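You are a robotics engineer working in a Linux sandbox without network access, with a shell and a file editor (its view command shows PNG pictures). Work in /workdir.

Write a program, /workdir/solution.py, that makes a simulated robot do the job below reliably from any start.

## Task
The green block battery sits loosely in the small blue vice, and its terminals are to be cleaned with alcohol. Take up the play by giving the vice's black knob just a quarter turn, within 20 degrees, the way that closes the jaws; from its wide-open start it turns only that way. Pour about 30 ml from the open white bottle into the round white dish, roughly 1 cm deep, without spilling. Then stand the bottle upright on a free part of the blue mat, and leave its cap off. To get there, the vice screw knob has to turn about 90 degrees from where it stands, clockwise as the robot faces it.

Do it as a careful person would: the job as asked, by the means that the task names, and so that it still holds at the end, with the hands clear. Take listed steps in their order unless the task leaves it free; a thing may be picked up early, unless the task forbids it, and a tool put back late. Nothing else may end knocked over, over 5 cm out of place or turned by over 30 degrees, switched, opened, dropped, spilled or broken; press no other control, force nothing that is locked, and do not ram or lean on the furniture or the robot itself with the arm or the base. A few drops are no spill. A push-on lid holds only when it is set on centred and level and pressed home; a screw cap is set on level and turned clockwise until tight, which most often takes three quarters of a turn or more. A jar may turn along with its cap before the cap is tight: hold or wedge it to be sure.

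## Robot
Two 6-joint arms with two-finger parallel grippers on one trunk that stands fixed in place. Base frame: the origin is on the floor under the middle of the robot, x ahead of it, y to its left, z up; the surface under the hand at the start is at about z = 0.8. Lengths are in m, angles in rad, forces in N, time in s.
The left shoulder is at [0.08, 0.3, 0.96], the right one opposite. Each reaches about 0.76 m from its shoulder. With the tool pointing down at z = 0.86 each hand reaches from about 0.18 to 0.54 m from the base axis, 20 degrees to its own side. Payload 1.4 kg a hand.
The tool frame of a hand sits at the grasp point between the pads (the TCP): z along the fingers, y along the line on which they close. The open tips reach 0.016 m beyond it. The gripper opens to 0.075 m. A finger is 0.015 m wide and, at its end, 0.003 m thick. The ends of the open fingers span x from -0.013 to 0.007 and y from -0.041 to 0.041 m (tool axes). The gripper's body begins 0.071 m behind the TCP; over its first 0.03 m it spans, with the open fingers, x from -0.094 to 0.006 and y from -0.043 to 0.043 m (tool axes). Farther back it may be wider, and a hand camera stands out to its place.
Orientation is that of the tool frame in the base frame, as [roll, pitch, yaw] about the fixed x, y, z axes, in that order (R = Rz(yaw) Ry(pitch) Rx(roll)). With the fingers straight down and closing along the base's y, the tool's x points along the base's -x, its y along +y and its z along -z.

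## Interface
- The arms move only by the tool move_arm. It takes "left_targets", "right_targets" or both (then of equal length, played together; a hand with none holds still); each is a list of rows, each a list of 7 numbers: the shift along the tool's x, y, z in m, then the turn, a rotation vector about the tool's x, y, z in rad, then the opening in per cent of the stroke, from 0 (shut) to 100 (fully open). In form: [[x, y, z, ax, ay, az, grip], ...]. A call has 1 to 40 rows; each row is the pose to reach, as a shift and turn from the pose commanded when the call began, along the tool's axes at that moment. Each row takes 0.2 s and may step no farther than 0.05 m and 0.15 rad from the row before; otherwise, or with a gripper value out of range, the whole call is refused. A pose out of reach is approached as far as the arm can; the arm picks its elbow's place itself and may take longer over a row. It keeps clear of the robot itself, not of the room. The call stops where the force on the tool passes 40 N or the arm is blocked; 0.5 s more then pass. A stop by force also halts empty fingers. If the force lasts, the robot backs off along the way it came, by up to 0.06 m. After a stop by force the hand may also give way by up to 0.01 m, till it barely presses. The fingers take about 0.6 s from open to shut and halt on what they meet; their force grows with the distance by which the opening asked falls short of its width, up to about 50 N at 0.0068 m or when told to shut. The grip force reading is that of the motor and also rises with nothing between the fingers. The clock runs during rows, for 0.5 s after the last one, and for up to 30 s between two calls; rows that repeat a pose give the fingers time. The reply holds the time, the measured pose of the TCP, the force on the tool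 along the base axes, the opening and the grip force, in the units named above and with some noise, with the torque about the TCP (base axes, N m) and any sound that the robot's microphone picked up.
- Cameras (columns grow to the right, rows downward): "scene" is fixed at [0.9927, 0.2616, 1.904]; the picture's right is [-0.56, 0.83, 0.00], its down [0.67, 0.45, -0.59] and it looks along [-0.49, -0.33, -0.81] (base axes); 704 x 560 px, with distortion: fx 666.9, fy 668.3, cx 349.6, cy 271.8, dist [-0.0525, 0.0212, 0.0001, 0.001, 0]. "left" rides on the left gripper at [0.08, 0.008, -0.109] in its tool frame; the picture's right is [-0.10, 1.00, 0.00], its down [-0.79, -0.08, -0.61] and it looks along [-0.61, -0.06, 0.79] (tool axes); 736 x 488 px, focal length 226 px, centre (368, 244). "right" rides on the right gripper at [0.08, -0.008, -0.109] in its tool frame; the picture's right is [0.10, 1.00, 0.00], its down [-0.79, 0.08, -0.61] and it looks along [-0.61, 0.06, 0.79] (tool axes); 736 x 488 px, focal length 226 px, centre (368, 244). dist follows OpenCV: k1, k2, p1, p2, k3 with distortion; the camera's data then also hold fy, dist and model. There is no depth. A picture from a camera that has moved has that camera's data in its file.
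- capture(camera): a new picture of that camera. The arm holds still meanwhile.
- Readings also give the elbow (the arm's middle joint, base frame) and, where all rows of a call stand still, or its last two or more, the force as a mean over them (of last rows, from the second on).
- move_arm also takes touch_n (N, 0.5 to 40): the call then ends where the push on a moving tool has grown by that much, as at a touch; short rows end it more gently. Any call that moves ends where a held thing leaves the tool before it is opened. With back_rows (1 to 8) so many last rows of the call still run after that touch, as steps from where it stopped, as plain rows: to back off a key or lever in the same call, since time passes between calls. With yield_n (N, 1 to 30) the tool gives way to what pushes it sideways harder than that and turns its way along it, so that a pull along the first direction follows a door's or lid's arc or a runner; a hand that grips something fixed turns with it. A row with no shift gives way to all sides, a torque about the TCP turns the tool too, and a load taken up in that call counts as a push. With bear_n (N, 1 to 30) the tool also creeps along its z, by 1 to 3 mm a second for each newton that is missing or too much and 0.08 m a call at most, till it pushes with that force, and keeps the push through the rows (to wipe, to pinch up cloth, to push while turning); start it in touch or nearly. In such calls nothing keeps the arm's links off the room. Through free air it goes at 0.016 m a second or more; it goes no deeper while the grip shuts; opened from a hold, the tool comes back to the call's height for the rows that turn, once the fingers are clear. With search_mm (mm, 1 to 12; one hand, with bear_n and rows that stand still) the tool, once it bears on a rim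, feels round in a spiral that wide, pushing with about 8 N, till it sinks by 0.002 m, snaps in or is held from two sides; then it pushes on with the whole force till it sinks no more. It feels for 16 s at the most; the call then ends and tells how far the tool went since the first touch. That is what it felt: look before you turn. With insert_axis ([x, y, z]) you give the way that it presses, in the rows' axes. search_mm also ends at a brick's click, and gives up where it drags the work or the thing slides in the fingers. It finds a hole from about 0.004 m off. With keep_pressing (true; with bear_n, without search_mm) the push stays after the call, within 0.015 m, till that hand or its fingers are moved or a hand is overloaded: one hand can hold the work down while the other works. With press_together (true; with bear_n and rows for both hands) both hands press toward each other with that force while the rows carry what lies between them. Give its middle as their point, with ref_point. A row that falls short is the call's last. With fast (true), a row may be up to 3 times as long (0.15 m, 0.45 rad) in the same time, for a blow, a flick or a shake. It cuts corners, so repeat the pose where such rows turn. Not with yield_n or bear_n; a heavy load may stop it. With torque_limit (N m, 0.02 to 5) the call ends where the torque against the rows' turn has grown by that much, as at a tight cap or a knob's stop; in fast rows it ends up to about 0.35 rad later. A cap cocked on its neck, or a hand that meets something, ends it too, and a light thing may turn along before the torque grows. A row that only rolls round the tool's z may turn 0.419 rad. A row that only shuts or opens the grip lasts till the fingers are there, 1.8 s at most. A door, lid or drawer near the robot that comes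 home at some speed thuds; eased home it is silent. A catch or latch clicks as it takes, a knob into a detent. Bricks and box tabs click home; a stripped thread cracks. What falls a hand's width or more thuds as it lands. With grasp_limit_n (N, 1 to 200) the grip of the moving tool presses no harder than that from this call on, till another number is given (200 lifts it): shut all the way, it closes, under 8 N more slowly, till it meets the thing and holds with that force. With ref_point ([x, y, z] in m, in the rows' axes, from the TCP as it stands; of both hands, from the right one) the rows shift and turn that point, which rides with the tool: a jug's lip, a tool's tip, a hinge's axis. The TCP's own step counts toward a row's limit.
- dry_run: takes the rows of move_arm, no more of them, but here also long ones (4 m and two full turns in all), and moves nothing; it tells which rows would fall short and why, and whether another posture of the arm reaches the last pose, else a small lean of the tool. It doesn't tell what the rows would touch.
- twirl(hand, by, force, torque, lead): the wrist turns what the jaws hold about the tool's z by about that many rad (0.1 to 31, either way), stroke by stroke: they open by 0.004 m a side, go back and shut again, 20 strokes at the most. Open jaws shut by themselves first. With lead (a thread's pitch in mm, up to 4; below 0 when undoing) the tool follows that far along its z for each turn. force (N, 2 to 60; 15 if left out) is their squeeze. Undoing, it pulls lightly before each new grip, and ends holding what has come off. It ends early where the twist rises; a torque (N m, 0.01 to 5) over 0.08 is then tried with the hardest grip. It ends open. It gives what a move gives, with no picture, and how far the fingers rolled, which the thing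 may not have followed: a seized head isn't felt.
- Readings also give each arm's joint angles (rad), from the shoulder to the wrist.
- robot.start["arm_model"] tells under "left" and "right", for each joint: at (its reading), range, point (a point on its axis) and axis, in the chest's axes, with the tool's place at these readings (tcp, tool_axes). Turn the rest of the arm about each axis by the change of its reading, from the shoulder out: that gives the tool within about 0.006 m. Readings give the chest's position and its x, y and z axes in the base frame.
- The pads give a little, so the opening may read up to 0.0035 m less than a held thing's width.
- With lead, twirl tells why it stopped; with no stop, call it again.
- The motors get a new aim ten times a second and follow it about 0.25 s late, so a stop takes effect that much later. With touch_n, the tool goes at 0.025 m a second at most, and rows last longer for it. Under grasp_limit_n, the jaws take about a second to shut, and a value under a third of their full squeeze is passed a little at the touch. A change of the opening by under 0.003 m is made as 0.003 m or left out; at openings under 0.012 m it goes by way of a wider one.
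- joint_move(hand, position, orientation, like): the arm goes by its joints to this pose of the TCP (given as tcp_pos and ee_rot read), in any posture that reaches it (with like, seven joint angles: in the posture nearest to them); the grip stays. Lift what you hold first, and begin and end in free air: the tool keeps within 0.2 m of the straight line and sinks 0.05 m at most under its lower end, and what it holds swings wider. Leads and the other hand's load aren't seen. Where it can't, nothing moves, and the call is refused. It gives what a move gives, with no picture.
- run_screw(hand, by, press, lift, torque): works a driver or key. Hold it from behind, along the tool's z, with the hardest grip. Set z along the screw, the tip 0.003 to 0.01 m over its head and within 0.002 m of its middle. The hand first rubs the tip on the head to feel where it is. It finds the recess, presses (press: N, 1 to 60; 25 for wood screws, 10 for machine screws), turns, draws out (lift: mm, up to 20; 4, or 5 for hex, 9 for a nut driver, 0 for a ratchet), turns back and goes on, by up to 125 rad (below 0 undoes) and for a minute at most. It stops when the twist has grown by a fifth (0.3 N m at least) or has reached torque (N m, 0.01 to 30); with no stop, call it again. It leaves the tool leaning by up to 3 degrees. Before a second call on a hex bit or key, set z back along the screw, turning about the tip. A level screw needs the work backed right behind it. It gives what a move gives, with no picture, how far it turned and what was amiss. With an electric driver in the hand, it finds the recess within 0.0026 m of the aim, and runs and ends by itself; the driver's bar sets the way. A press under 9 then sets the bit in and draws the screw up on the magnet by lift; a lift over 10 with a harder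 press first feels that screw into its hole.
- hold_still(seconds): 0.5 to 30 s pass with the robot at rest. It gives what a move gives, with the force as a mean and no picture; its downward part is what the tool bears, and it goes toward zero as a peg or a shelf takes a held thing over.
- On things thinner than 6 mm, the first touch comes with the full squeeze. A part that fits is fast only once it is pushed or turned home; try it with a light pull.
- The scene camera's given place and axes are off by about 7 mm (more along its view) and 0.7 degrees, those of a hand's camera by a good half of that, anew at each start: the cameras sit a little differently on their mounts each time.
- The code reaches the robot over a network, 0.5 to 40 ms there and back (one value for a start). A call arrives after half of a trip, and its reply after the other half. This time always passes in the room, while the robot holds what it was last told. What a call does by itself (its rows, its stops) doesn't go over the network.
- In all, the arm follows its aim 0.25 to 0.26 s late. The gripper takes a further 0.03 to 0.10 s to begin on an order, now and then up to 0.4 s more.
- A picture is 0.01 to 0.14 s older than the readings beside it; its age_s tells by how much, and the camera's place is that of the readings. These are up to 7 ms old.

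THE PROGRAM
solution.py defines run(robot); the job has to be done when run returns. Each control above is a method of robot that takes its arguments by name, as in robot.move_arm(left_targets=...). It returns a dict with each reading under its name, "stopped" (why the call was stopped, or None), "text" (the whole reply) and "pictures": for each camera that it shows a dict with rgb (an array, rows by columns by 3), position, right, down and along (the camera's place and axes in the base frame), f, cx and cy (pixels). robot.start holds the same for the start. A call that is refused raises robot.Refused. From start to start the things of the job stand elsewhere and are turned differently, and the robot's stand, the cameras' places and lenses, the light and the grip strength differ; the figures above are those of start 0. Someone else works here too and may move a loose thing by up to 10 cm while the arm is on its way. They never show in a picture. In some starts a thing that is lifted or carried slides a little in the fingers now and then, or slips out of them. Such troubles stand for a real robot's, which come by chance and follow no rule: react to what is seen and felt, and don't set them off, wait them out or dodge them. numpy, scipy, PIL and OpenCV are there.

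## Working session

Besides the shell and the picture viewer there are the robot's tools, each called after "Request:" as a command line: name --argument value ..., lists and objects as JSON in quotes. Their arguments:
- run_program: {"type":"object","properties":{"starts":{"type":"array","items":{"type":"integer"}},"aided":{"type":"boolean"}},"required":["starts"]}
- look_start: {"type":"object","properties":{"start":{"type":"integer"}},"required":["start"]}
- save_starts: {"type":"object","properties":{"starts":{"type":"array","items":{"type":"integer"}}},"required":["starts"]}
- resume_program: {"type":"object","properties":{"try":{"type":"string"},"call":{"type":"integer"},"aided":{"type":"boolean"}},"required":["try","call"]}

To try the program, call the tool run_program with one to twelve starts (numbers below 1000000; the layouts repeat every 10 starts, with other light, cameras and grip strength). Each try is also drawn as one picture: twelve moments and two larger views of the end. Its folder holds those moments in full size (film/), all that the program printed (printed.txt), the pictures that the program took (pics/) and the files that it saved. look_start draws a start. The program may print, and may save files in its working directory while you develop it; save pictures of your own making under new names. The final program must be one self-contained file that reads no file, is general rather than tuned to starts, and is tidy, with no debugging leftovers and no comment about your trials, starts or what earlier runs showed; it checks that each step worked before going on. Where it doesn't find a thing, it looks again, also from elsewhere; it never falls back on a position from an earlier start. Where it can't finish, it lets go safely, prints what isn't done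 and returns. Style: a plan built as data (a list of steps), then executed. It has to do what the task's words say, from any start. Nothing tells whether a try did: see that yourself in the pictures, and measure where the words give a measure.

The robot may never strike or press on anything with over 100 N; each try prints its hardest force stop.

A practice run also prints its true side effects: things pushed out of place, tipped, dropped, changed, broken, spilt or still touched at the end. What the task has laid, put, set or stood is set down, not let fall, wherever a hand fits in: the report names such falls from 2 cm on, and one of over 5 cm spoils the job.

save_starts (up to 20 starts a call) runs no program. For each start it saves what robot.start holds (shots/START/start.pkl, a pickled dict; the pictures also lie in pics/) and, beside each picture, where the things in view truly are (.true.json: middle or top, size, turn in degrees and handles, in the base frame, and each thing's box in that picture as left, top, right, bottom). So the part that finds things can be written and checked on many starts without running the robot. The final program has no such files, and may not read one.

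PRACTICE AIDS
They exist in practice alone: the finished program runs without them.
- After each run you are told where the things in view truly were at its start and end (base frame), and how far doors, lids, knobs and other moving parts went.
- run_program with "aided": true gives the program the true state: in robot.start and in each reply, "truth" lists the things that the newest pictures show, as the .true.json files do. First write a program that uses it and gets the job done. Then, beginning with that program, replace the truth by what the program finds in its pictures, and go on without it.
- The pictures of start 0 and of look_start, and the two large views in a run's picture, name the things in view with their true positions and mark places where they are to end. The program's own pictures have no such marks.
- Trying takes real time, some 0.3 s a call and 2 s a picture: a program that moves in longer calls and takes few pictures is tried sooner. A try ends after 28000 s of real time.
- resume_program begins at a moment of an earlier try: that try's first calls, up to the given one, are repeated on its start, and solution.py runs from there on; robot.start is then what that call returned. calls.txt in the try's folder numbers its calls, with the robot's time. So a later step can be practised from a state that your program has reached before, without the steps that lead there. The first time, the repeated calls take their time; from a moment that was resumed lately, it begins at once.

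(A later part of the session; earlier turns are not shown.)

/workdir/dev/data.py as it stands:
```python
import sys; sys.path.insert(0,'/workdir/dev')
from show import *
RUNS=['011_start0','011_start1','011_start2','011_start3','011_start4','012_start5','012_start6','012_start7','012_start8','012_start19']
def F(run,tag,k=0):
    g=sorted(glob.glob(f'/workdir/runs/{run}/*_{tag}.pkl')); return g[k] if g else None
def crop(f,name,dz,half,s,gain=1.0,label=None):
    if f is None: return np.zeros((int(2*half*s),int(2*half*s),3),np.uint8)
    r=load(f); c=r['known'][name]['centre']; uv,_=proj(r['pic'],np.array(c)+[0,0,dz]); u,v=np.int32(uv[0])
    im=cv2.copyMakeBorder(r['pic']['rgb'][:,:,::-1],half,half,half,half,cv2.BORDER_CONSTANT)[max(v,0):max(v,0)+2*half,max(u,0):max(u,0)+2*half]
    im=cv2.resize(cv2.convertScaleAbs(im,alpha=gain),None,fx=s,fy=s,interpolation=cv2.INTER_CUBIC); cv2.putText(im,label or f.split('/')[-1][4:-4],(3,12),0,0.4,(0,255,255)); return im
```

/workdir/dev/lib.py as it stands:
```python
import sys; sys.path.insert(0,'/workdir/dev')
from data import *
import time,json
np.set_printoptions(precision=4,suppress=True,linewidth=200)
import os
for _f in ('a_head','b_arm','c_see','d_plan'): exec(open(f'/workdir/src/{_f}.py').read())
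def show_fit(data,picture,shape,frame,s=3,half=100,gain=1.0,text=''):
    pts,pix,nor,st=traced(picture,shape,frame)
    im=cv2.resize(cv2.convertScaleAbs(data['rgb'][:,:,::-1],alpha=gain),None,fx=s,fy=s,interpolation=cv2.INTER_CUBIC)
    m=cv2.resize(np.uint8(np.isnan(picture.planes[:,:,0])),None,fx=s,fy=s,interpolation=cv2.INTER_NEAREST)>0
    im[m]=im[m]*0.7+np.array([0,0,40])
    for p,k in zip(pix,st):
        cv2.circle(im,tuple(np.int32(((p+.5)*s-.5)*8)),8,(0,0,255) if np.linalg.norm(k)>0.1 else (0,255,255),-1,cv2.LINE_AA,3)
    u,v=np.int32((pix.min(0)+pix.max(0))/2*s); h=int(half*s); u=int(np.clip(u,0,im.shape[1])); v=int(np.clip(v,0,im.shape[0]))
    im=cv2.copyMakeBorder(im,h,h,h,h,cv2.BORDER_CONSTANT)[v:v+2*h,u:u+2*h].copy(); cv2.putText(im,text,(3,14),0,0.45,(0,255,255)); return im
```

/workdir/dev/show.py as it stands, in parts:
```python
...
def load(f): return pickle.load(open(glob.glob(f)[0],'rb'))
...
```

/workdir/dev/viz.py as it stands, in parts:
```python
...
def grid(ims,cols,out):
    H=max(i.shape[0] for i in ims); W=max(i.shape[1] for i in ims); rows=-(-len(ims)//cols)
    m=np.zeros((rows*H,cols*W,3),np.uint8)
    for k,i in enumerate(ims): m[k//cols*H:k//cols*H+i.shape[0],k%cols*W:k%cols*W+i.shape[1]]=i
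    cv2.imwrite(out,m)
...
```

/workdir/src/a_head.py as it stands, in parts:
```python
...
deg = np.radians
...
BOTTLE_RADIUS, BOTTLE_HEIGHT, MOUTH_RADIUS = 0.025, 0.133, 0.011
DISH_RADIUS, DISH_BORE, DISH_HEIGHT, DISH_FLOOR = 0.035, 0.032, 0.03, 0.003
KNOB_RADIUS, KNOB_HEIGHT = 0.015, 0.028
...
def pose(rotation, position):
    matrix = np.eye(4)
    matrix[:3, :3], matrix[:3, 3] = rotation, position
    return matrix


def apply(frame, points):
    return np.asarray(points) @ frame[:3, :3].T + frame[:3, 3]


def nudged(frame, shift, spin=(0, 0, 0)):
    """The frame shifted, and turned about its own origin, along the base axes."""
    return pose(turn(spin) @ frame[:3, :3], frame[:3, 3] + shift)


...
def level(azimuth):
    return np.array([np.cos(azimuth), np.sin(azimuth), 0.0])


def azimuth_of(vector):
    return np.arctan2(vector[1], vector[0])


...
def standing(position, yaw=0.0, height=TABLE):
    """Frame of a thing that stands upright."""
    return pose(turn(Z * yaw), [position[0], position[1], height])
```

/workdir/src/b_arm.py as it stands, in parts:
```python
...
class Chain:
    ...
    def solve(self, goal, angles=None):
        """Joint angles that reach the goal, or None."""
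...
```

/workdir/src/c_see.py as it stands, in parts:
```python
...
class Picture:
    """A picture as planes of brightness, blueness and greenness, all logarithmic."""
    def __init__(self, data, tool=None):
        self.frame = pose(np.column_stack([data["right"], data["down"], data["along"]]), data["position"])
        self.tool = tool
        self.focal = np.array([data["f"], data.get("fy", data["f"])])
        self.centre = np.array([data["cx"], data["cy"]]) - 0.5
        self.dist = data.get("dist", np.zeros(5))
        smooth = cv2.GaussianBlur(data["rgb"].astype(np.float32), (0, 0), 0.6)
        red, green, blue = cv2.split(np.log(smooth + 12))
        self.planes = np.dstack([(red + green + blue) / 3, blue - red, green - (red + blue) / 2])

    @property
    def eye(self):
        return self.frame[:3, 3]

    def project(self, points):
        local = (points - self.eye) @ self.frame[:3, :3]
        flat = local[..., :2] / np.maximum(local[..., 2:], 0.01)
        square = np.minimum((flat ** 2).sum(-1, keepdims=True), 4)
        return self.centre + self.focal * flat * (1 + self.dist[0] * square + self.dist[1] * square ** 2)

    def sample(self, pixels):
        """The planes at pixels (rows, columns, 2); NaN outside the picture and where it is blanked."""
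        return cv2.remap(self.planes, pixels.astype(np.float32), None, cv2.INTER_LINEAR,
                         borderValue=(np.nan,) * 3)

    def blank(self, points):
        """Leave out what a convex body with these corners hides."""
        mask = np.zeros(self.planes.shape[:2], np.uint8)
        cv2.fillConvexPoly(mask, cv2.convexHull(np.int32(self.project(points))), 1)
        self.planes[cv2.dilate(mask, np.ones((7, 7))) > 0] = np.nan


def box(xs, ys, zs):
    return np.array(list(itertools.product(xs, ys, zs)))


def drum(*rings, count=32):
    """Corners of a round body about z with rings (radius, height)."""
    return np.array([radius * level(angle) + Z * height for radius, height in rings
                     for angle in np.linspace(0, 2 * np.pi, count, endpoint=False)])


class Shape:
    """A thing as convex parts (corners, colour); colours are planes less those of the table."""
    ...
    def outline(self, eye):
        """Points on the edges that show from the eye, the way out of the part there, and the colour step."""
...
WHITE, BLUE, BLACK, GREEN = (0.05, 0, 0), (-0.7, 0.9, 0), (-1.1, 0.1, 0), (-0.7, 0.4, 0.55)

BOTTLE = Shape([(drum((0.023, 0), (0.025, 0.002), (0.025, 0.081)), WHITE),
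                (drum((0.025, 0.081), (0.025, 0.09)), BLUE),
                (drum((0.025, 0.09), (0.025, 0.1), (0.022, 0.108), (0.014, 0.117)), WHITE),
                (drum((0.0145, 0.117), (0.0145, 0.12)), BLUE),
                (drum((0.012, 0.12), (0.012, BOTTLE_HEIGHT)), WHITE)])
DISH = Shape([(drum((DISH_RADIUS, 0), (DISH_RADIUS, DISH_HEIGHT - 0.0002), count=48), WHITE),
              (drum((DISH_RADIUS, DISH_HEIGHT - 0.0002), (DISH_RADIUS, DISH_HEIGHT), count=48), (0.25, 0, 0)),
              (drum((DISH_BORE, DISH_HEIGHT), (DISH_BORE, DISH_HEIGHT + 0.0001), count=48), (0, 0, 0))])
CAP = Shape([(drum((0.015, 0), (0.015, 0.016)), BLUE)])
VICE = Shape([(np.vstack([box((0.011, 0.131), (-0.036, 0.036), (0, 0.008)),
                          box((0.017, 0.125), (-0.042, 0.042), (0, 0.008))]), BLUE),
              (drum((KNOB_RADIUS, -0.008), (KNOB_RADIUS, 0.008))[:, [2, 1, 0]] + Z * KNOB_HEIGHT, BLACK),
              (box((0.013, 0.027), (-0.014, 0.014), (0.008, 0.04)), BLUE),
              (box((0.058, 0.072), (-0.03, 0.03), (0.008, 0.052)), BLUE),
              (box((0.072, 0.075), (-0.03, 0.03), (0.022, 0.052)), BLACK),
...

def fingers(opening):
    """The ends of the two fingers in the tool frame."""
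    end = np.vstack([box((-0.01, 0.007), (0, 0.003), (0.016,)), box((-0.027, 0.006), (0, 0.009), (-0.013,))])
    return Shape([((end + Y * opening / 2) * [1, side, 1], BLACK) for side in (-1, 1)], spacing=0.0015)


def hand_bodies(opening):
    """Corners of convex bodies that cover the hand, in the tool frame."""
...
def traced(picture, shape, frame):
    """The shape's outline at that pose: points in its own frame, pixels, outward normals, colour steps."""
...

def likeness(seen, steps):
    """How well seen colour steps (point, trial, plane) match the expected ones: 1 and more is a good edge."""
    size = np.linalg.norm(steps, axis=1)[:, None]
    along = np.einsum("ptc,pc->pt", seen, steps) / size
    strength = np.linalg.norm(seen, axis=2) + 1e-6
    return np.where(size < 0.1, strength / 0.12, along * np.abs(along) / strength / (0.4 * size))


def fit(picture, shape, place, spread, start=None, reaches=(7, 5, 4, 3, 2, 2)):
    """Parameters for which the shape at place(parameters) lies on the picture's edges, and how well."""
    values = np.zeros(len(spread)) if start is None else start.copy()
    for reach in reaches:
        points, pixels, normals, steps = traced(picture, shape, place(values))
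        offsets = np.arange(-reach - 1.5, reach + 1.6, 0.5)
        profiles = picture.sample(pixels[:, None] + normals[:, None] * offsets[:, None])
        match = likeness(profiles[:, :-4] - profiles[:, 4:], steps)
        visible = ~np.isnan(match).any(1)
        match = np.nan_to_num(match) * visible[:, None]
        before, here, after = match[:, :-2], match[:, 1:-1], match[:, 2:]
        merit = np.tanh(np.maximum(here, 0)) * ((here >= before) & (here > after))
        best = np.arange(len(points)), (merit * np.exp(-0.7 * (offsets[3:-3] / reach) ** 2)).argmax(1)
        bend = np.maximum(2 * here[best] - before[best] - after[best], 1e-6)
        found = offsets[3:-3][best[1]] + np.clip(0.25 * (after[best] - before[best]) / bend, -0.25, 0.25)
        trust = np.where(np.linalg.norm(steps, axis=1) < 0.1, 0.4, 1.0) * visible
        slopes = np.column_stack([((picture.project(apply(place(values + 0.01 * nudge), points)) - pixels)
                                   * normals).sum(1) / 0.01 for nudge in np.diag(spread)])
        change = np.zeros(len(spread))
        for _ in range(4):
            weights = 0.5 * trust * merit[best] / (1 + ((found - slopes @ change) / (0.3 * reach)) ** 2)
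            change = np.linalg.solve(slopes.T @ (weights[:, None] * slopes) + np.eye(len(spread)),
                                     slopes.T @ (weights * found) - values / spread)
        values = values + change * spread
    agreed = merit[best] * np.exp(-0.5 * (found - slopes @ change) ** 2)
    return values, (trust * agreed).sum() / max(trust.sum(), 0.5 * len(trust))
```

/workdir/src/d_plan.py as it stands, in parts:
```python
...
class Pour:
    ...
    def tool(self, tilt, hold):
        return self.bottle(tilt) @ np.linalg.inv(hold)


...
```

View /tmp/a.png

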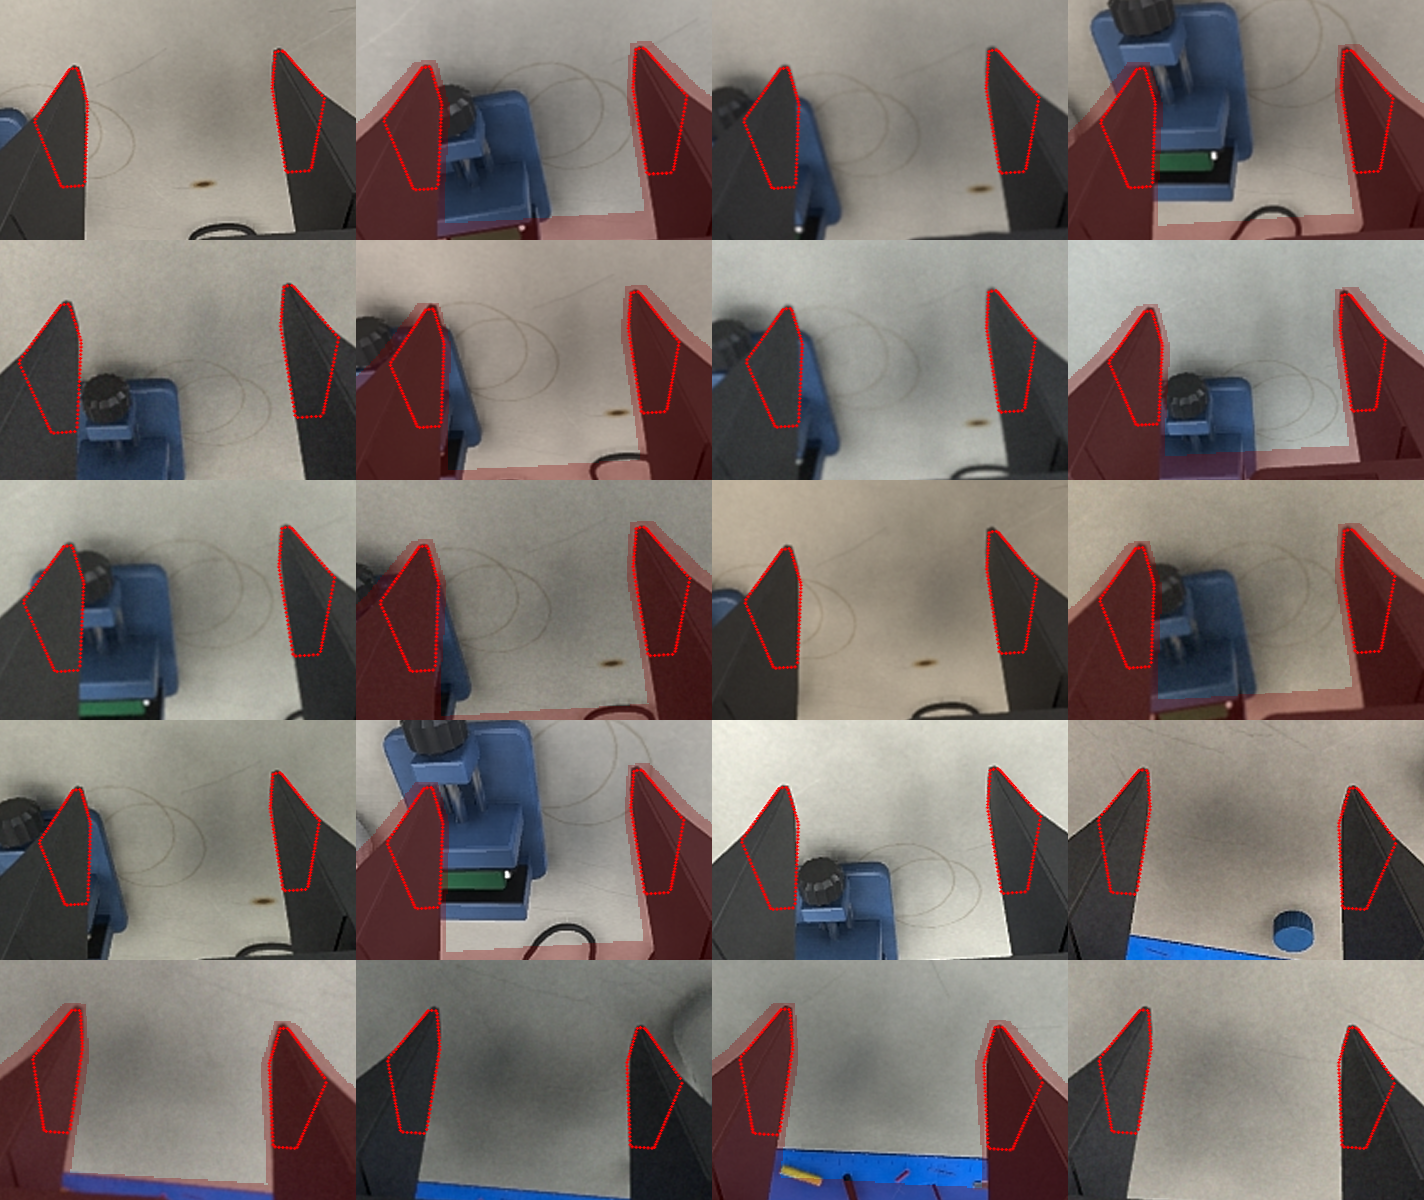

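```bash
cd /workdir; python - <<'EOF'
s=open('src/c_see.py').read()
i=s.index('def fit(')
s=s[:i]+'''def slopes_of(picture, place, spread, values, points):
    """Pixels that the points move for one spread of each parameter: (point, 2, parameter)."""
    pixels = picture.project(apply(place(values), points))
    return np.dstack([picture.project(apply(place(values + 0.01 * nudge), points)) - pixels
                      for nudge in np.diag(spread)]) / 0.01


def trust_in(steps):
    """Edges of white on the pale table count less than those with a known colour step."""
    return np.where(np.linalg.norm(steps, axis=1) < 0.1, 0.4, 1.0)


def fit(picture, shape, place, spread, start=None, reaches=(6, 4, 3, 2, 2, 2)):
    """Parameters for which the shape at place(parameters) lies on the picture's edges, and how well."""
    values = np.zeros(len(spread)) if start is None else start
    for reach in reaches:
        points, pixels, normals, steps = traced(picture, shape, place(values))
        if len(points) < 10:
            return values, 0.0
        offsets = np.arange(-reach - 1.5, reach + 1.6, 0.5)
        profiles = picture.sample(pixels[:, None] + normals[:, None] * offsets[:, None])
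        match = likeness(profiles[:, :-4] - profiles[:, 4:], steps)
        trust = trust_in(steps) * ~np.isnan(match).any(1)
        match, offsets = np.nan_to_num(match), offsets[3:-3]
        before, here, after = match[:, :-2], match[:, 1:-1], match[:, 2:]
        merit = np.tanh(np.maximum(here, 0)) * ((here >= before) & (here > after))
        best = np.arange(len(points)), (merit * np.exp(-0.7 * (offsets / reach) ** 2)).argmax(1)
        bend = np.maximum(2 * here[best] - before[best] - after[best], 1e-6)
        found = offsets[best[1]] + np.clip(0.25 * (after[best] - before[best]) / bend, -0.25, 0.25)
        slopes = np.einsum("pc,pck->pk", normals, slopes_of(picture, place, spread, values, points))
        change = np.zeros(len(spread))
        for _ in range(4):
            weights = 0.5 * trust * merit[best] / (1 + ((found - slopes @ change) / (0.3 * reach)) ** 2)
            change = np.linalg.solve(slopes.T @ (weights[:, None] * slopes) + np.eye(len(spread)),
                                     slopes.T @ (weights * found) - values / spread)
        values = values + change * spread
    agreed = merit[best] * np.exp(-0.5 * (found - slopes @ change) ** 2)
    return values, (trust * agreed).sum() / max(trust.sum(), 0.6 * trust_in(steps).sum())


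def slide(picture, shape, frame, reach, stride):
    """The shift in pixels at which the shape's outline matches best, and how well."""
    _, pixels, normals, steps = traced(picture, shape, frame)
    some = slice(None, None, len(pixels) // 100 + 1)
    pixels, normals, steps = pixels[some], stride * normals[some], steps[some]
    line = np.arange(-reach, reach + 1, stride)
    shifts = np.dstack(np.meshgrid(line, line)).reshape(-1, 2)
    seen = picture.sample((pixels - normals)[:, None] + shifts) - picture.sample((pixels + normals)[:, None] + shifts)
    trust = trust_in(steps) ** 2
    scores = trust @ np.tanh(np.nan_to_num(likeness(seen, steps))) / trust.sum()
    return shifts[scores.argmax()], scores.max()


def search(picture, shape, place, spread, starts, reach, stride):
    """Slide the shape about from each start, and fit it from the likeliest."""
    leads = []
    for start in starts:
        origin = place(start)[:3, 3]
        pixel = picture.project(origin)
        if np.all(np.abs(pixel - picture.centre) < picture.centre + 20) and (origin - picture.eye) @ picture.frame[:3, 2] > 0.06:
            leads.append((*slide(picture, shape, place(start), reach, stride), start))
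    results = [(np.zeros(len(spread)), 0.0)]
    for shift, _, start in sorted(leads, key=lambda lead: -lead[1])[:6]:
        points = shape.outline(apply(np.linalg.inv(place(start)), picture.eye))[0][::5]
        slopes = slopes_of(picture, place, spread, start, points).reshape(-1, len(spread))
        change = np.linalg.solve(slopes.T @ slopes + np.eye(len(spread)), slopes.T @ np.tile(shift, len(points)))
        reaches = stride * np.array([3, 2, 1.5, 1, 1, 1])
        results.append(fit(picture, shape, place, spread, start + change * spread, np.maximum(reaches, 2)))
    return max(results, key=lambda result: result[1])


def find_in_scene(picture, shape):
    """Where the thing stands on the bench by the fixed camera, and how well it matches."""
    yaws = [0] if shape.is_round else deg(np.arange(-60, 61, 15))
    starts = [np.array(start) for start in itertools.product(np.arange(0.3, 0.72, 0.06), np.arange(-0.36, 0.43, 0.06), yaws)]
    values, quality = search(picture, shape, lambda v: standing(v, v[2]), np.array([1, 1, 1.0]), starts, 20,
                             1 if shape.is_round else 2)
    return standing(values, values[2]), quality
'''
open('src/c_see.py','w').write(s)
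EOF
cat > dev/t_scene.py <<'EOF'
import sys; sys.path.insert(0,'/workdir/dev')
from lib import *
ims=[]
for run in RUNS:
    r=load(F(run,'park_scene')); p=Picture(r['pic']); line=run
    for name,shape in (('vice screw knob',VICE),('alcohol bottle',BOTTLE),('solvent dish',DISH),('lid',CAP)):
        t0=time.time(); f,q=find_in_scene(p,shape); e=(f[:2,3]-r['known'][name]['centre'][:2])*1000
        line+=f' | {e.round(0)} {q:.2f} {time.time()-t0:.1f}s'+(f' yaw {np.degrees(azimuth_of(f[:3,0])):.0f}' if shape is VICE else '')
        if shape is not CAP: ims.append(show_fit(r['pic'],p,shape,f,s=3,half=42,text=f'{run[4:]} {q:.2f}'))
    print(line,flush=True)
grid(ims,6,'/tmp/a.png')
EOF
python dev/t_scene.py
```

```text
011_start0 | [-10.   0.] 0.46 4.1s yaw -0 | [-1.  8.] 0.41 0.9s | [-9.  2.] 0.67 1.1s | [-10.   1.] 0.74 0.5s
011_start1 | [-0. 11.] 0.51 4.2s yaw 0 | [ 251. -132.] 0.37 1.0s | [-3.  9.] 0.61 1.1s | [-1.  8.] 0.74 0.5s
011_start2 | [-1. 10.] 0.39 4.1s yaw 1 | [241.  99.] 0.37 1.2s | [-1.  9.] 0.68 1.2s | [2. 9.] 0.73 0.6s
011_start3 | [8. 7.] 0.57 4.1s yaw 1 | [ 2. -4.] 0.45 1.0s | [6. 5.] 0.72 1.2s | [ 67. 221.] 0.47 0.5s
011_start4 | [-3. 34.] 0.49 4.2s yaw -1 | [-1.  7.] 0.45 1.0s | [-6. 26.] 0.52 1.1s | [-5. 20.] 0.67 0.5s
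012_start5 | [-9. 16.] 0.48 4.2s yaw 2 | [ 2. -9.] 0.49 1.1s | [-7.  8.] 0.57 1.2s | [-4.  8.] 0.68 0.5s
012_start6 | [14. -9.] 0.46 4.0s yaw 1 | [ 17. -17.] 0.42 1.0s | [ 13. -11.] 0.63 1.2s | [ 9. -6.] 0.71 0.6s
012_start7 | [13. 51.] 0.54 4.4s yaw 0 | [14. 23.] 0.46 1.0s | [11. 40.] 0.55 1.2s | [14. 34.] 0.81 0.6s
012_start8 | [ 7. 11.] 0.48 4.2s yaw -0 | [13. -5.] 0.49 1.1s | [7. 6.] 0.61 1.2s | [6. 6.] 0.71 0.5s
012_start19 | [-16.  15.] 0.49 3.8s yaw -0 | [-7. 19.] 0.42 0.9s | [-15.  14.] 0.55 1.1s | [-14.  12.] 0.72 0.5s
```

View /tmp/a.png

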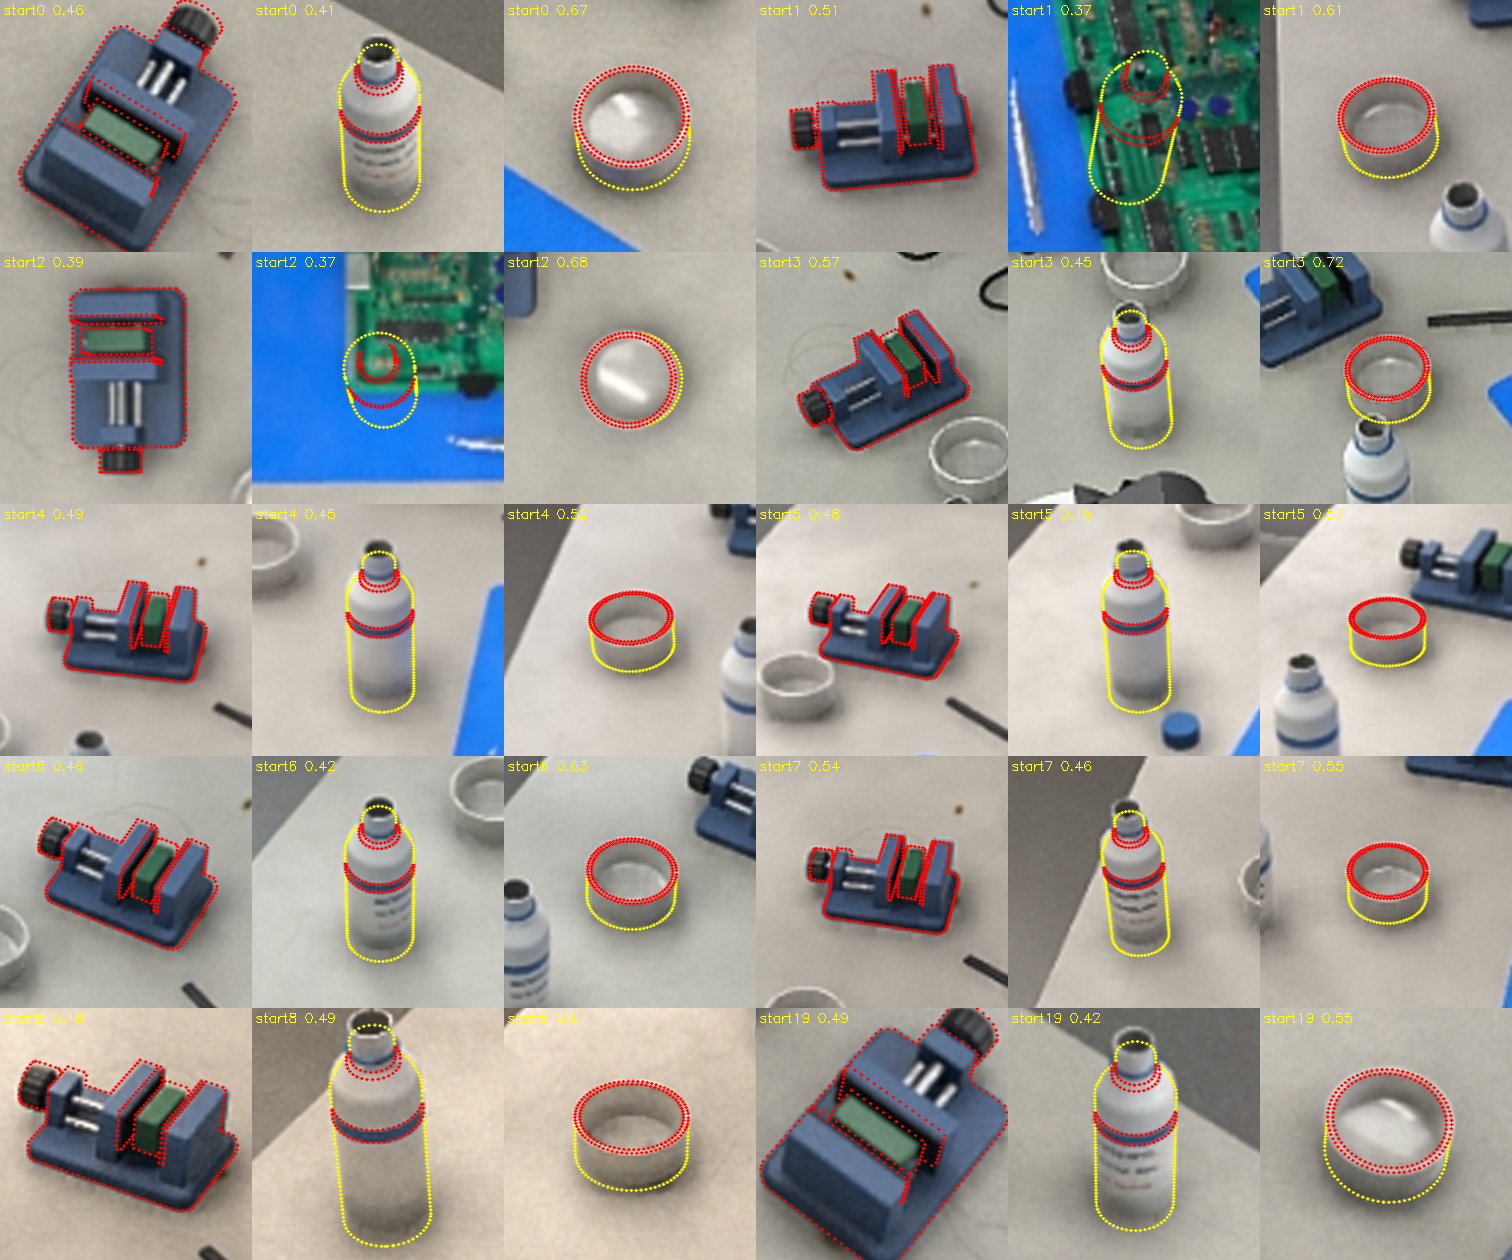

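```bash
cd /workdir; python - <<'EOF'
s=open('src/c_see.py').read()
s=s.replace('''        self.planes = np.dstack([(red + green + blue) / 3, blue - red, green - (red + blue) / 2])
''','''        self.planes = np.dstack([(red + green + blue) / 3, blue - red, green - (red + blue) / 2])
        self.planes -= np.median(self.planes[::4, ::4], axis=(0, 1))
''')
s=s.replace('''def likeness(seen, steps):
    """How well seen colour steps (point, trial, plane) match the expected ones: 1 and more is a good edge."""
    size = np.linalg.norm(steps, axis=1)[:, None]
    along = np.einsum("ptc,pc->pt", seen, steps) / size
    strength = np.linalg.norm(seen, axis=2) + 1e-6
    return np.where(size < 0.1, strength / 0.12, along * np.abs(along) / strength / (0.4 * size))
''','''def likeness(inside, outside, steps):
    """How well the colours (point, trial, plane) on both sides match the expected steps; 1 is a good edge."""
    seen, size = inside - outside, np.linalg.norm(steps, axis=1)[:, None]
    along = np.einsum("ptc,pc->pt", seen, steps) / size
    strength = np.sqrt(np.einsum("ptc,ptc->pt", seen, seen)) + 1e-6
    pale = 1 / (1 + ((inside[..., 1] ** 2 + inside[..., 2] ** 2) / 0.1) ** 2 + np.minimum(inside[..., 0] + 0.3, 0) ** 4 * 8)
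    return np.where(size < 0.1, pale * np.minimum(strength / 0.12, 1 + 0.1 * strength),
                    along * np.abs(along) / strength / (0.4 * size))
''')
s=s.replace("likeness(profiles[:, :-4] - profiles[:, 4:], steps)","likeness(profiles[:, :-4], profiles[:, 4:], steps)")
s=s.replace('''    seen = picture.sample((pixels - normals)[:, None] + shifts) - picture.sample((pixels + normals)[:, None] + shifts)
''','''    inside, outside = (picture.sample((pixels + side * normals)[:, None] + shifts) for side in (-1, 1))
''').replace("likeness(seen, steps))) /","likeness(inside, outside, steps))) /")
s+='''

HAND_SPREAD = np.array([0.2, 0.2, 0.5, 0.004, *deg([3, 3, 3])])


def as_read(tool, guess):
    """Where a standing thing seems to be, for its shift and yaw and the hand's error in height and angle."""
    def place(values):
        true_tool = nudged(tool, Z * values[3], values[4:])
        return tool @ np.linalg.inv(true_tool) @ nudged(guess, [*values[:2], 0], Z * values[2])
    return place


def find_from_hand(picture, shape, guess, radius):
    """Pose of a standing thing near the guess, in the frame that the hand's readings use, and its match."""
    line = np.arange(-radius, radius + 0.001, 0.025)
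    yaws = deg([-24, 0, 24]) if radius > 0.05 and not shape.is_round else [0]
    starts = [np.array([x, y, yaw, 0, 0, 0, 0]) for x in line for y in line for yaw in yaws
              if np.hypot(x, y) < radius + 0.013]
    place = as_read(picture.tool, guess)
    values, quality = search(picture, shape, place, HAND_SPREAD, starts, 30, 2)
    return nudged(guess, [*values[:2], -values[3]], Z * values[2] * (not shape.is_round)), quality, place(values), values


def mount_error(data, tool, opening):
    """How far the hand camera sits from its given place (tool axes), from where it sees the fingers."""
    shift, quality = fit(Picture(data), fingers(opening), lambda v: tool @ pose(np.eye(3), v), np.full(3, 0.004),
                         reaches=(14, 10, 7, 5, 3, 2, 2))
    return -shift, quality


def hand_picture(data, tool, opening, mount):
    picture = Picture(data, tool)
    picture.frame[:3, 3] += tool[:3, :3] @ mount
    for body in hand_bodies(opening):
        picture.blank(apply(tool, body))
    return picture
'''
s=s.replace("(end + Y * opening / 2) * [1, side, 1], BLACK","(end + Y * (opening / 2 + 0.0005)) * [1, side, 1], BLACK")
open('src/c_see.py','w').write(s)
EOF
cat >> dev/lib.py <<'EOF'
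_m={}
def mount(run,side):
    if (run,side) not in _m:
        st=pickle.load(open(f'/workdir/runs/{run}/start.pickle','rb'))
        T=pose(Rotation.from_euler('xyz',st[side+'_ee_rot']).as_matrix(),st[side+'_tcp_pos'])
        _m[run,side]=mount_error(st['pictures'][side],T,st[side+'_grip_width'])[0]
    return _m[run,side]
def hp(run,tag,k=0):
    r=load(F(run,tag,k)); side=tag.split('_')[-1]
    return r,hand_picture(r['pic'],r[side],r[side[0]+'w'],mount(run,side))
EOF
cat > dev/t_hand.py <<'EOF'
import sys; sys.path.insert(0,'/workdir/dev')
from lib import *
name,shape,tags={'v':('vice screw knob',VICE,['vice90_left','vice35_left','vice0_left']),'b':('alcohol bottle',BOTTLE,['bottlefar_right','bottlehigh_right','bottlenear_right']),'d':('solvent dish',DISH,['wait_right','empty_left','after_left'])}[sys.argv[1]]
ims=[]; rng=np.random.default_rng(0); rad=float(sys.argv[2]) if len(sys.argv)>2 else 0.025
for run in RUNS:
    line=run[4:]
    for tag in tags:
        r,p=hp(run,tag); c=np.array(r['known'][name]['centre']); t0=time.time()
        f,q,seen,v=find_from_hand(p,shape,standing(c+rng.uniform(-1,1,3)*rad*0.7),rad); e=(f[:3,3]-[*c[:2],0.8])*1000
        line+=f' | {e.round(0)} r{np.degrees(v[4:]).round(0)} {q:.2f}'+(f' y{np.degrees(azimuth_of(f[:3,0])):.0f}' if shape is VICE else '')
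        ims.append(show_fit(r['pic'],p,shape,seen,s=1.7,half=77 if shape is not BOTTLE else 77,text=f'{run[4:]} {q:.2f}'))
    print(line,round(time.time()-t0,1),flush=True)
grid(ims,6,'/tmp/a.png')
EOF
python dev/t_hand.py b
```

```text
start0 | [ 1.  5. -3.] r[-2. -1.  0.] 0.44 | [-2.  3. -3.] r[-2. -0.  0.] 0.51 | [ 5. 16.  2.] r[-3. -0.  0.] 0.47 0.2
start1 | [-9. -8. -6.] r[-2.  0. -0.] 0.35 | [ 32.  20. -11.] r[ 1. -5.  0.] 0.46 | [25. 14. -5.] r[-2. -3.  0.] 0.43 0.2
start2 | [-3. -4. -4.] r[-1.  3.  0.] 0.43 | [ 3.  4. -3.] r[ 1.  2. -0.] 0.49 | [14. 18.  1.] r[-0.  3. -0.] 0.48 0.2
start3 | [-6. 15. -2.] r[-1.  2.  0.] 0.45 | [-5. 12.  2.] r[-0.  4. -0.] 0.49 | [ 7. 27.  5.] r[-2.  4. -0.] 0.47 0.2
start4 | [-6.  5. -4.] r[1. 3. 0.] 0.42 | [ 8. 10. -5.] r[3. 1. 0.] 0.51 | [ 2.  6. -4.] r[2. 1. 0.] 0.46 0.2
start5 | [-9. -4. -7.] r[-3.  0.  0.] 0.38 | [ 10.   3. -13.] r[-2. -4. -0.] 0.45 | [  5.   1. -12.] r[-2. -3. -0.] 0.45 0.2
start6 | [-13. -24. -10.] r[-4.  1.  0.] 0.40 | [ 13.   6. -19.] r[ 3. -5.  0.] 0.46 | [ 24.  18. -14.] r[ 2. -6. -0.] 0.44 0.2
start7 | [-12. -13.  -6.] r[-2.  1.  0.] 0.40 | [  6.   9. -15.] r[ 3. -2. -0.] 0.47 | [ -0.   5. -13.] r[ 3. -2. -0.] 0.44 0.2
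start8 | [ -9. -24.  -9.] r[-4.  0. -0.] 0.40 | [  9.   8. -18.] r[ 3. -3.  0.] 0.49 | [  5.   5. -17.] r[ 3. -3.  0.] 0.44 0.2
start19 | [-1. -3. -4.] r[-1.  2.  0.] 0.41 | [ 2.  8. -7.] r[ 1.  1. -0.] 0.49 | [ 8. 19. -2.] r[ 0.  2. -0.] 0.48 0.2
```

View /tmp/a.png

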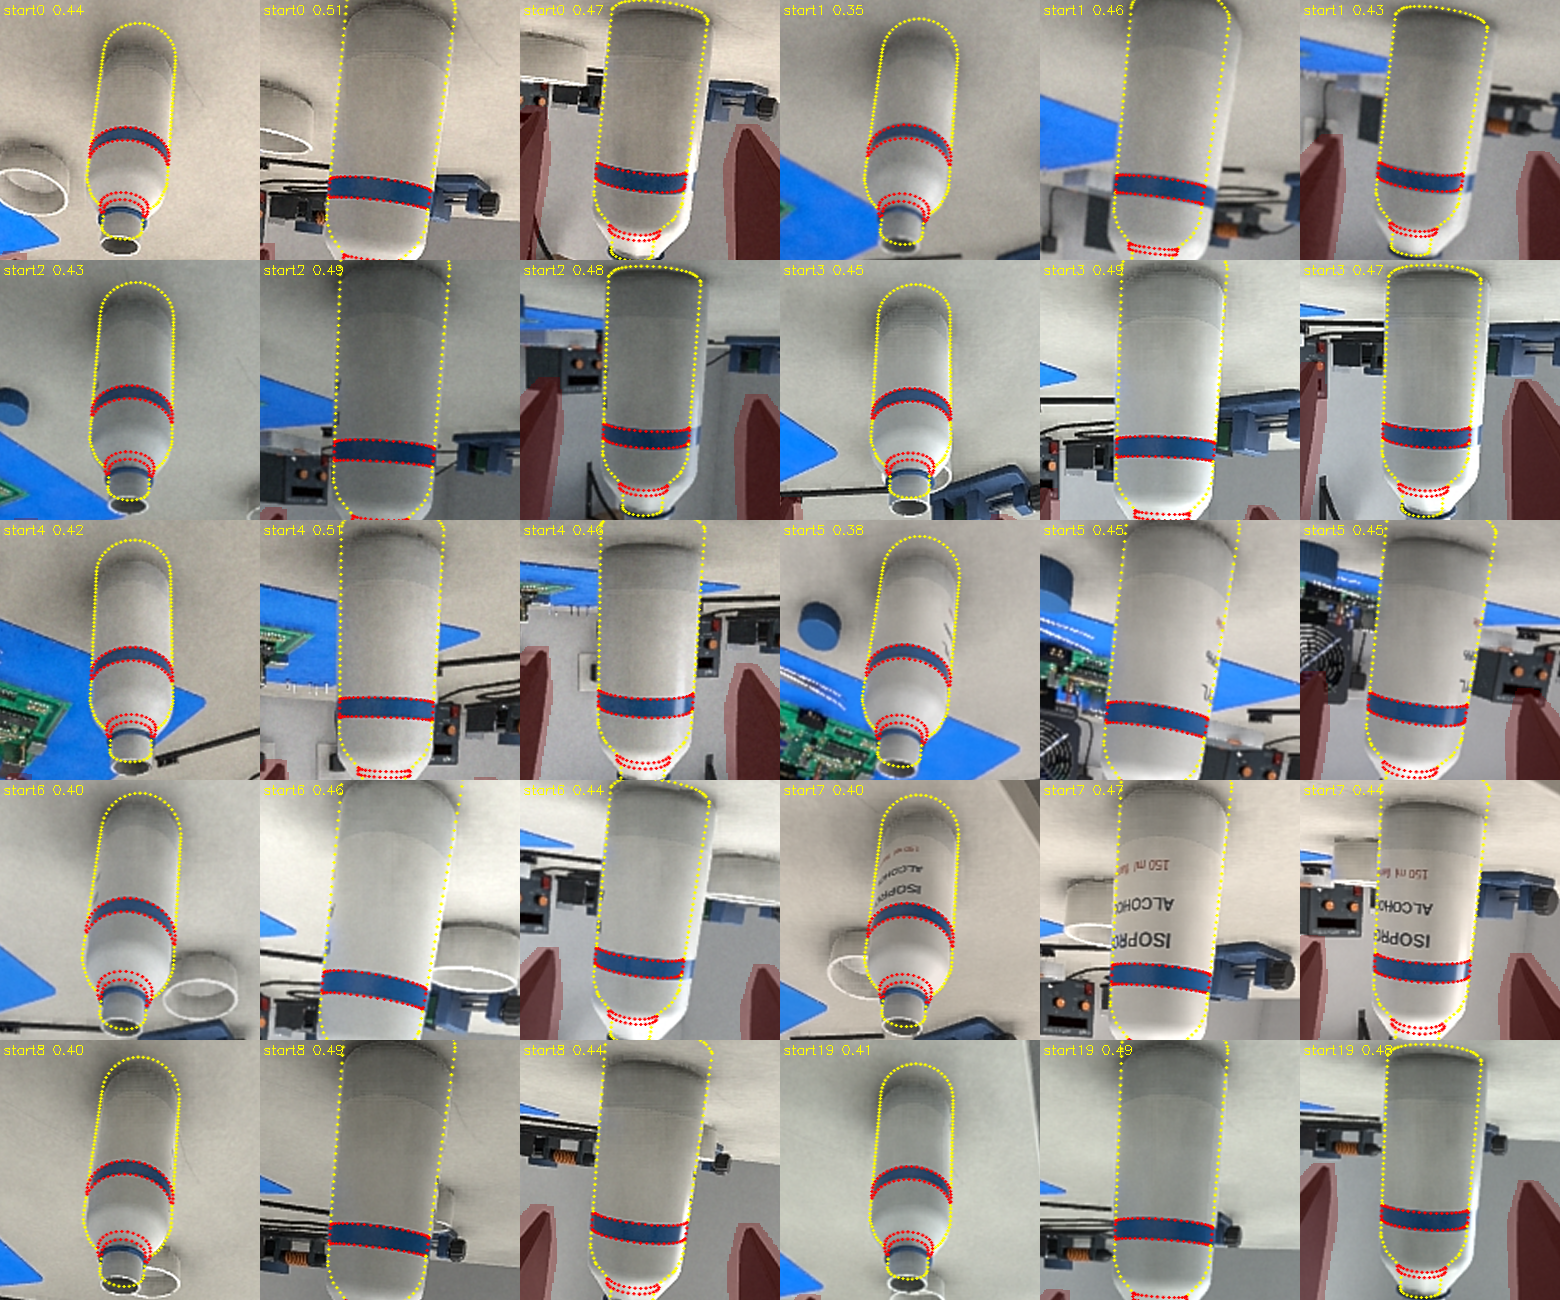

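```bash
cd /workdir; cat > dev/opt_dims.py <<'EOF'
import sys; sys.path.insert(0,'/workdir/dev')
from lib import *
def bottle(p):
    return Shape([(drum((p['foot'], 0), (0.025, p['fz']), (0.025, p['b0'])), WHITE),
                (drum((0.025, p['b0']), (0.025, p['b1'])), BLUE),
                (drum((0.025, p['b1']), (0.025, p['s0']), (p['r1'], p['s1']), (p['r2'], p['n0'])), WHITE),
                (drum((p['rr'], p['n0']), (p['rr'], p['n1'])), BLUE),
                (drum((p['neck'], p['n1']), (p['neck'], 0.133)), WHITE),
                (drum((p['mouth'], 0.133), (p['mouth'], 0.1331)), (-0.6,0,0))])
def vice(p):
    c=p['c']
    return Shape([(np.vstack([box((p['x0'], p['x1']), (-p['w']+c, p['w']-c), (0.0, p['t'])),
                          box((p['x0']+c, p['x1']-c), (-p['w'], p['w']), (0.0, p['t']))]), BLUE),
              (drum((p['kr'], p['k0']), (p['kr'], p['k1']))[:, [2, 1, 0]] + Z * KNOB_HEIGHT, BLACK),
              (box((p['p0'], p['p1']), (-p['pw'], p['pw']), (p['t'], p['ph'])), BLUE),
              (box((p['j0'], p['j1']), (-p['jw'], p['jw']), (p['t'], p['jh'])), BLUE),
              (box((p['j1'], p['j2']), (-p['lw'], p['lw']), (0.022, p['lh'])), BLACK),
              (box((p['g0'], p['g1']), (-0.022, 0.024), (0.021, 0.047)), GREEN),
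              (box((p['f0'], p['f1']), (-p['lw'], p['lw']), (0.022, p['lh'])), BLACK),
              (box((p['f1'], p['f2']), (-p['jw'], p['jw']), (p['t'], p['jh'])), BLUE)], spacing=0.004, is_round=False)
def dish(p):
    return Shape([(drum((p['rf'], 0), (p['ro'], 0.03 - 0.0002), count=48), WHITE),
              (drum((p['ro'], 0.03 - 0.0002), (p['ro'], 0.03), count=48), (0.25, 0, 0)),
              (drum((p['ri'], 0.03), (p['ri'], 0.03 + 0.0001), count=48), (0, 0, 0))])
J={'b':(bottle,dict(foot=.023,fz=.002,b0=.074,b1=.083,s0=.098,r1=.022,s1=.107,r2=.014,n0=.117,n1=.12,rr=.0145,neck=.012,mouth=.0105),'alcohol bottle',['bottlefar_right','bottlehigh_right','bottlenear_right'],True),
   'v':(vice,dict(c=.005,x0=.011,x1=.131,w=.042,t=.009,kr=.015,k0=-.008,k1=.008,p0=.013,p1=.027,pw=.014,ph=.04,j0=.058,j1=.072,j2=.075,jw=.03,jh=.052,lw=.03,lh=.052,g0=.08,g1=.097,f0=.103,f1=.106,f2=.12),'vice screw knob',['vice90_left','vice35_left'],True),
   'd':(dish,dict(rf=.035,ro=.035,ri=.032),'solvent dish',['empty_left','after_left','close40_left'],False)}
make,P,name,tags,scene=J[sys.argv[1]]
S=make(P); cases=[]
for run in RUNS:
    for tag in tags:
        if F(run,tag) is None: continue
        r,p=hp(run,tag); g=standing(r['known'][name]['centre']); f,q,seen,v=find_from_hand(p,S,g,0.025); cases.append([p,as_read(p.tool,g),HAND_SPREAD,v])
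    if scene:
        r=load(F(run,'park_scene')); p=Picture(r['pic']); c=r['known'][name]['centre']; pl=lambda v:standing(v,v[2],0.8+v[3]); sp=np.array([1,1,1,.01])
        v,q=search(p,S,pl,sp,[np.array([c[0],c[1],0,0])],30,1); cases.append([p,pl,sp,v])
def score(P,keep=False):
    S=make(P); t=0
    for c in cases:
        v,q=fit(c[0],S,c[1],c[2],c[3],(2,2) if not keep else (4,3,2,2)); t+=q
        if keep: c[3]=v
    return t/len(cases)
for step in (0.002,0.001,0.0005):
    score(P,True); best=score(P)
    for k in P:
        for sg in (1,-1):
            moved=False
            while True:
                Q={**P,k:P[k]+sg*step}
                try: s=score(Q)
                except Exception: break
                if s>best+2e-4: best,P,moved=s,Q,True
                else: break
            if moved: break
    print(step,round(best,3),{k:round(v,4) for k,v in P.items()},flush=True)
EOF
(timeout 570 python dev/opt_dims.py v > /tmp/v.txt 2>&1 &) ; timeout 400 python dev/opt_dims.py b; timeout 150 python dev/opt_dims.py d; cat /tmp/v.txt
```

```text
0.002 0.602 {'foot': 0.017, 'fz': 0.004, 'b0': 0.074, 'b1': 0.083, 's0': 0.098, 'r1': 0.018, 's1': 0.107, 'r2': 0.016, 'n0': 0.121, 'n1': 0.12, 'rr': 0.0145, 'neck': 0.012, 'mouth': 0.0085}
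0.001 0.618 {'foot': 0.016, 'fz': 0.004, 'b0': 0.074, 'b1': 0.082, 's0': 0.099, 'r1': 0.018, 's1': 0.107, 'r2': 0.016, 'n0': 0.122, 'n1': 0.12, 'rr': 0.0145, 'neck': 0.012, 'mouth': 0.0095}
0.0005 0.632 {'foot': 0.016, 'fz': 0.004, 'b0': 0.0735, 'b1': 0.082, 's0': 0.099, 'r1': 0.018, 's1': 0.107, 'r2': 0.0145, 'n0': 0.122, 'n1': 0.12, 'rr': 0.0145, 'neck': 0.012, 'mouth': 0.0095}
0.002 0.824 {'rf': 0.033, 'ro': 0.035, 'ri': 0.032}
0.001 0.824 {'rf': 0.033, 'ro': 0.035, 'ri': 0.032}
0.0005 0.825 {'rf': 0.033, 'ro': 0.035, 'ri': 0.032}
0.002 0.604 {'c': 0.007, 'x0': 0.011, 'x1': 0.131, 'w': 0.042, 't': 0.007, 'kr': 0.013, 'k0': -0.01, 'k1': 0.006, 'p0': 0.011, 'p1': 0.025, 'pw': 0.014, 'ph': 0.038, 'j0': 0.058, 'j1': 0.076, 'j2': 0.075, 'jw': 0.03, 'jh': 0.052, 'lw': 0.03, 'lh': 0.05, 'g0': 0.078, 'g1': 0.101, 'f0': 0.101, 'f1': 0.106, 'f2': 0.122}
0.001 0.639 {'c': 0.008, 'x0': 0.011, 'x1': 0.131, 'w': 0.042, 't': 0.008, 'kr': 0.014, 'k0': -0.009, 'k1': 0.005, 'p0': 0.011, 'p1': 0.024, 'pw': 0.014, 'ph': 0.038, 'j0': 0.058, 'j1': 0.076, 'j2': 0.075, 'jw': 0.031, 'jh': 0.052, 'lw': 0.031, 'lh': 0.05, 'g0': 0.078, 'g1': 0.102, 'f0': 0.101, 'f1': 0.106, 'f2': 0.122}
0.0005 0.648 {'c': 0.0075, 'x0': 0.011, 'x1': 0.131, 'w': 0.042, 't': 0.009, 'kr': 0.014, 'k0': -0.009, 'k1': 0.0055, 'p0': 0.011, 'p1': 0.0245, 'pw': 0.014, 'ph': 0.038, 'j0': 0.0585, 'j1': 0.076, 'j2': 0.075, 'jw': 0.031, 'jh': 0.052, 'lw': 0.031, 'lh': 0.05, 'g0': 0.078, 'g1': 0.102, 'f0': 0.101, 'f1': 0.1055, 'f2': 0.122}
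```

```bash
cd /workdir; python - <<'EOF'
s=open('src/c_see.py').read()
i=s.index('BOTTLE = Shape'); j=s.index('def fingers')
s=s[:i]+'''BOTTLE = Shape([(drum((0.022, 0), (0.025, 0.003), (0.025, 0.0737)), WHITE),
                (drum((0.025, 0.0737), (0.025, 0.082)), BLUE),
                (drum((0.025, 0.082), (0.025, 0.098), (0.0135, 0.117)), WHITE),
                (drum((0.0145, 0.119), (0.0145, 0.1215)), BLUE),
                (drum((0.012, 0.117), (0.012, BOTTLE_HEIGHT)), WHITE),
                (drum((0.01, BOTTLE_HEIGHT), (0.01, BOTTLE_HEIGHT + 0.0001)), (-0.6, 0, 0))])
DISH = Shape([(drum((DISH_RADIUS - 0.001, 0), (DISH_RADIUS, DISH_HEIGHT - 0.0002), count=48), WHITE),
              (drum((DISH_RADIUS, DISH_HEIGHT - 0.0002), (DISH_RADIUS, DISH_HEIGHT), count=48), (0.25, 0, 0)),
              (drum((DISH_BORE, DISH_HEIGHT), (DISH_BORE, DISH_HEIGHT + 0.0001), count=48), (0, 0, 0))])
CAP = Shape([(drum((0.015, 0), (0.015, 0.016)), BLUE)])
VICE = Shape([(np.vstack([box((0.011, 0.131), (-0.035, 0.035), (0, 0.008)),
                          box((0.018, 0.124), (-0.042, 0.042), (0, 0.008))]), BLUE),
              (drum((0.0142, -0.009), (0.0142, 0.006))[:, [2, 1, 0]] + Z * KNOB_HEIGHT, BLACK),
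              (box((0.011, 0.0245), (-0.014, 0.014), (0.008, 0.038)), BLUE),
              (box((0.058, 0.075), (-0.031, 0.031), (0.008, 0.052)), BLUE),
              (box((0.075, 0.078), (-0.031, 0.031), (0.022, 0.05)), BLACK),
              (box((0.079, 0.1), (-0.022, 0.024), (0.021, 0.047)), GREEN),
              (box((0.101, 0.105), (-0.031, 0.031), (0.022, 0.05)), BLACK),
              (box((0.105, 0.122), (-0.031, 0.031), (0.008, 0.052)), BLUE)], spacing=0.004, is_round=False)


'''+s[j:]
open('src/c_see.py','w').write(s)
EOF
python - <<'EOF'
import sys; sys.path.insert(0,'/workdir/dev')
from lib import *
ims=[]
for run,tag in ((RUNS[7],'bottlehigh_right'),(RUNS[3],'bottlehigh_right'),(RUNS[7],'bottlenear_right'),(RUNS[5],'bottlefar_right')):
    r,p=hp(run,tag); f,q,seen,v=find_from_hand(p,BOTTLE,standing(r['known']['alcohol bottle']['centre']),0.025)
    eye=apply(np.linalg.inv(seen),p.eye); a=level(azimuth_of(eye)+np.pi/2); print(q,eye)
    ys,zs=np.meshgrid(np.arange(-.032,.032,.000166667),np.arange(.142,-.008,-.000166667))
    uv=p.project(apply(seen,ys[...,None]*a+zs[...,None]*Z)).astype(np.float32)
    im=cv2.remap(r['pic']['rgb'][:,:,::-1].copy(),uv,None,cv2.INTER_CUBIC)
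    for z in range(0,141,10): y=int((142-z)*6); cv2.line(im,(0,y),(20,y),(0,0,255)); cv2.putText(im,str(z),(2,y-2),0,.4,(0,0,255))
    for z in range(0,141,2): y=int((142-z)*6); cv2.line(im,(372,y),(384,y),(0,0,255))
    pts=traced(p,BOTTLE,seen)[0]
    for P in pts[::2]:
        d=P-eye; n=level(azimuth_of(eye)); Q=eye+d*(-(eye@n)/(d@n)); cv2.circle(im,(int((Q@a+.032)*6000),int((.142-Q[2])*6000)),1,(0,255,255),-1)
    ims.append(im)
grid(ims,4,'/tmp/a.png')
EOF
```

```text
0.6456189341982133 [-0.1355 -0.1528  0.1012]
0.6807288855269603 [-0.1091 -0.1681  0.0994]
0.6228751961266602 [-0.1477 -0.1392  0.0486]
0.5748321360961296 [-0.1815 -0.0677  0.2397]
```

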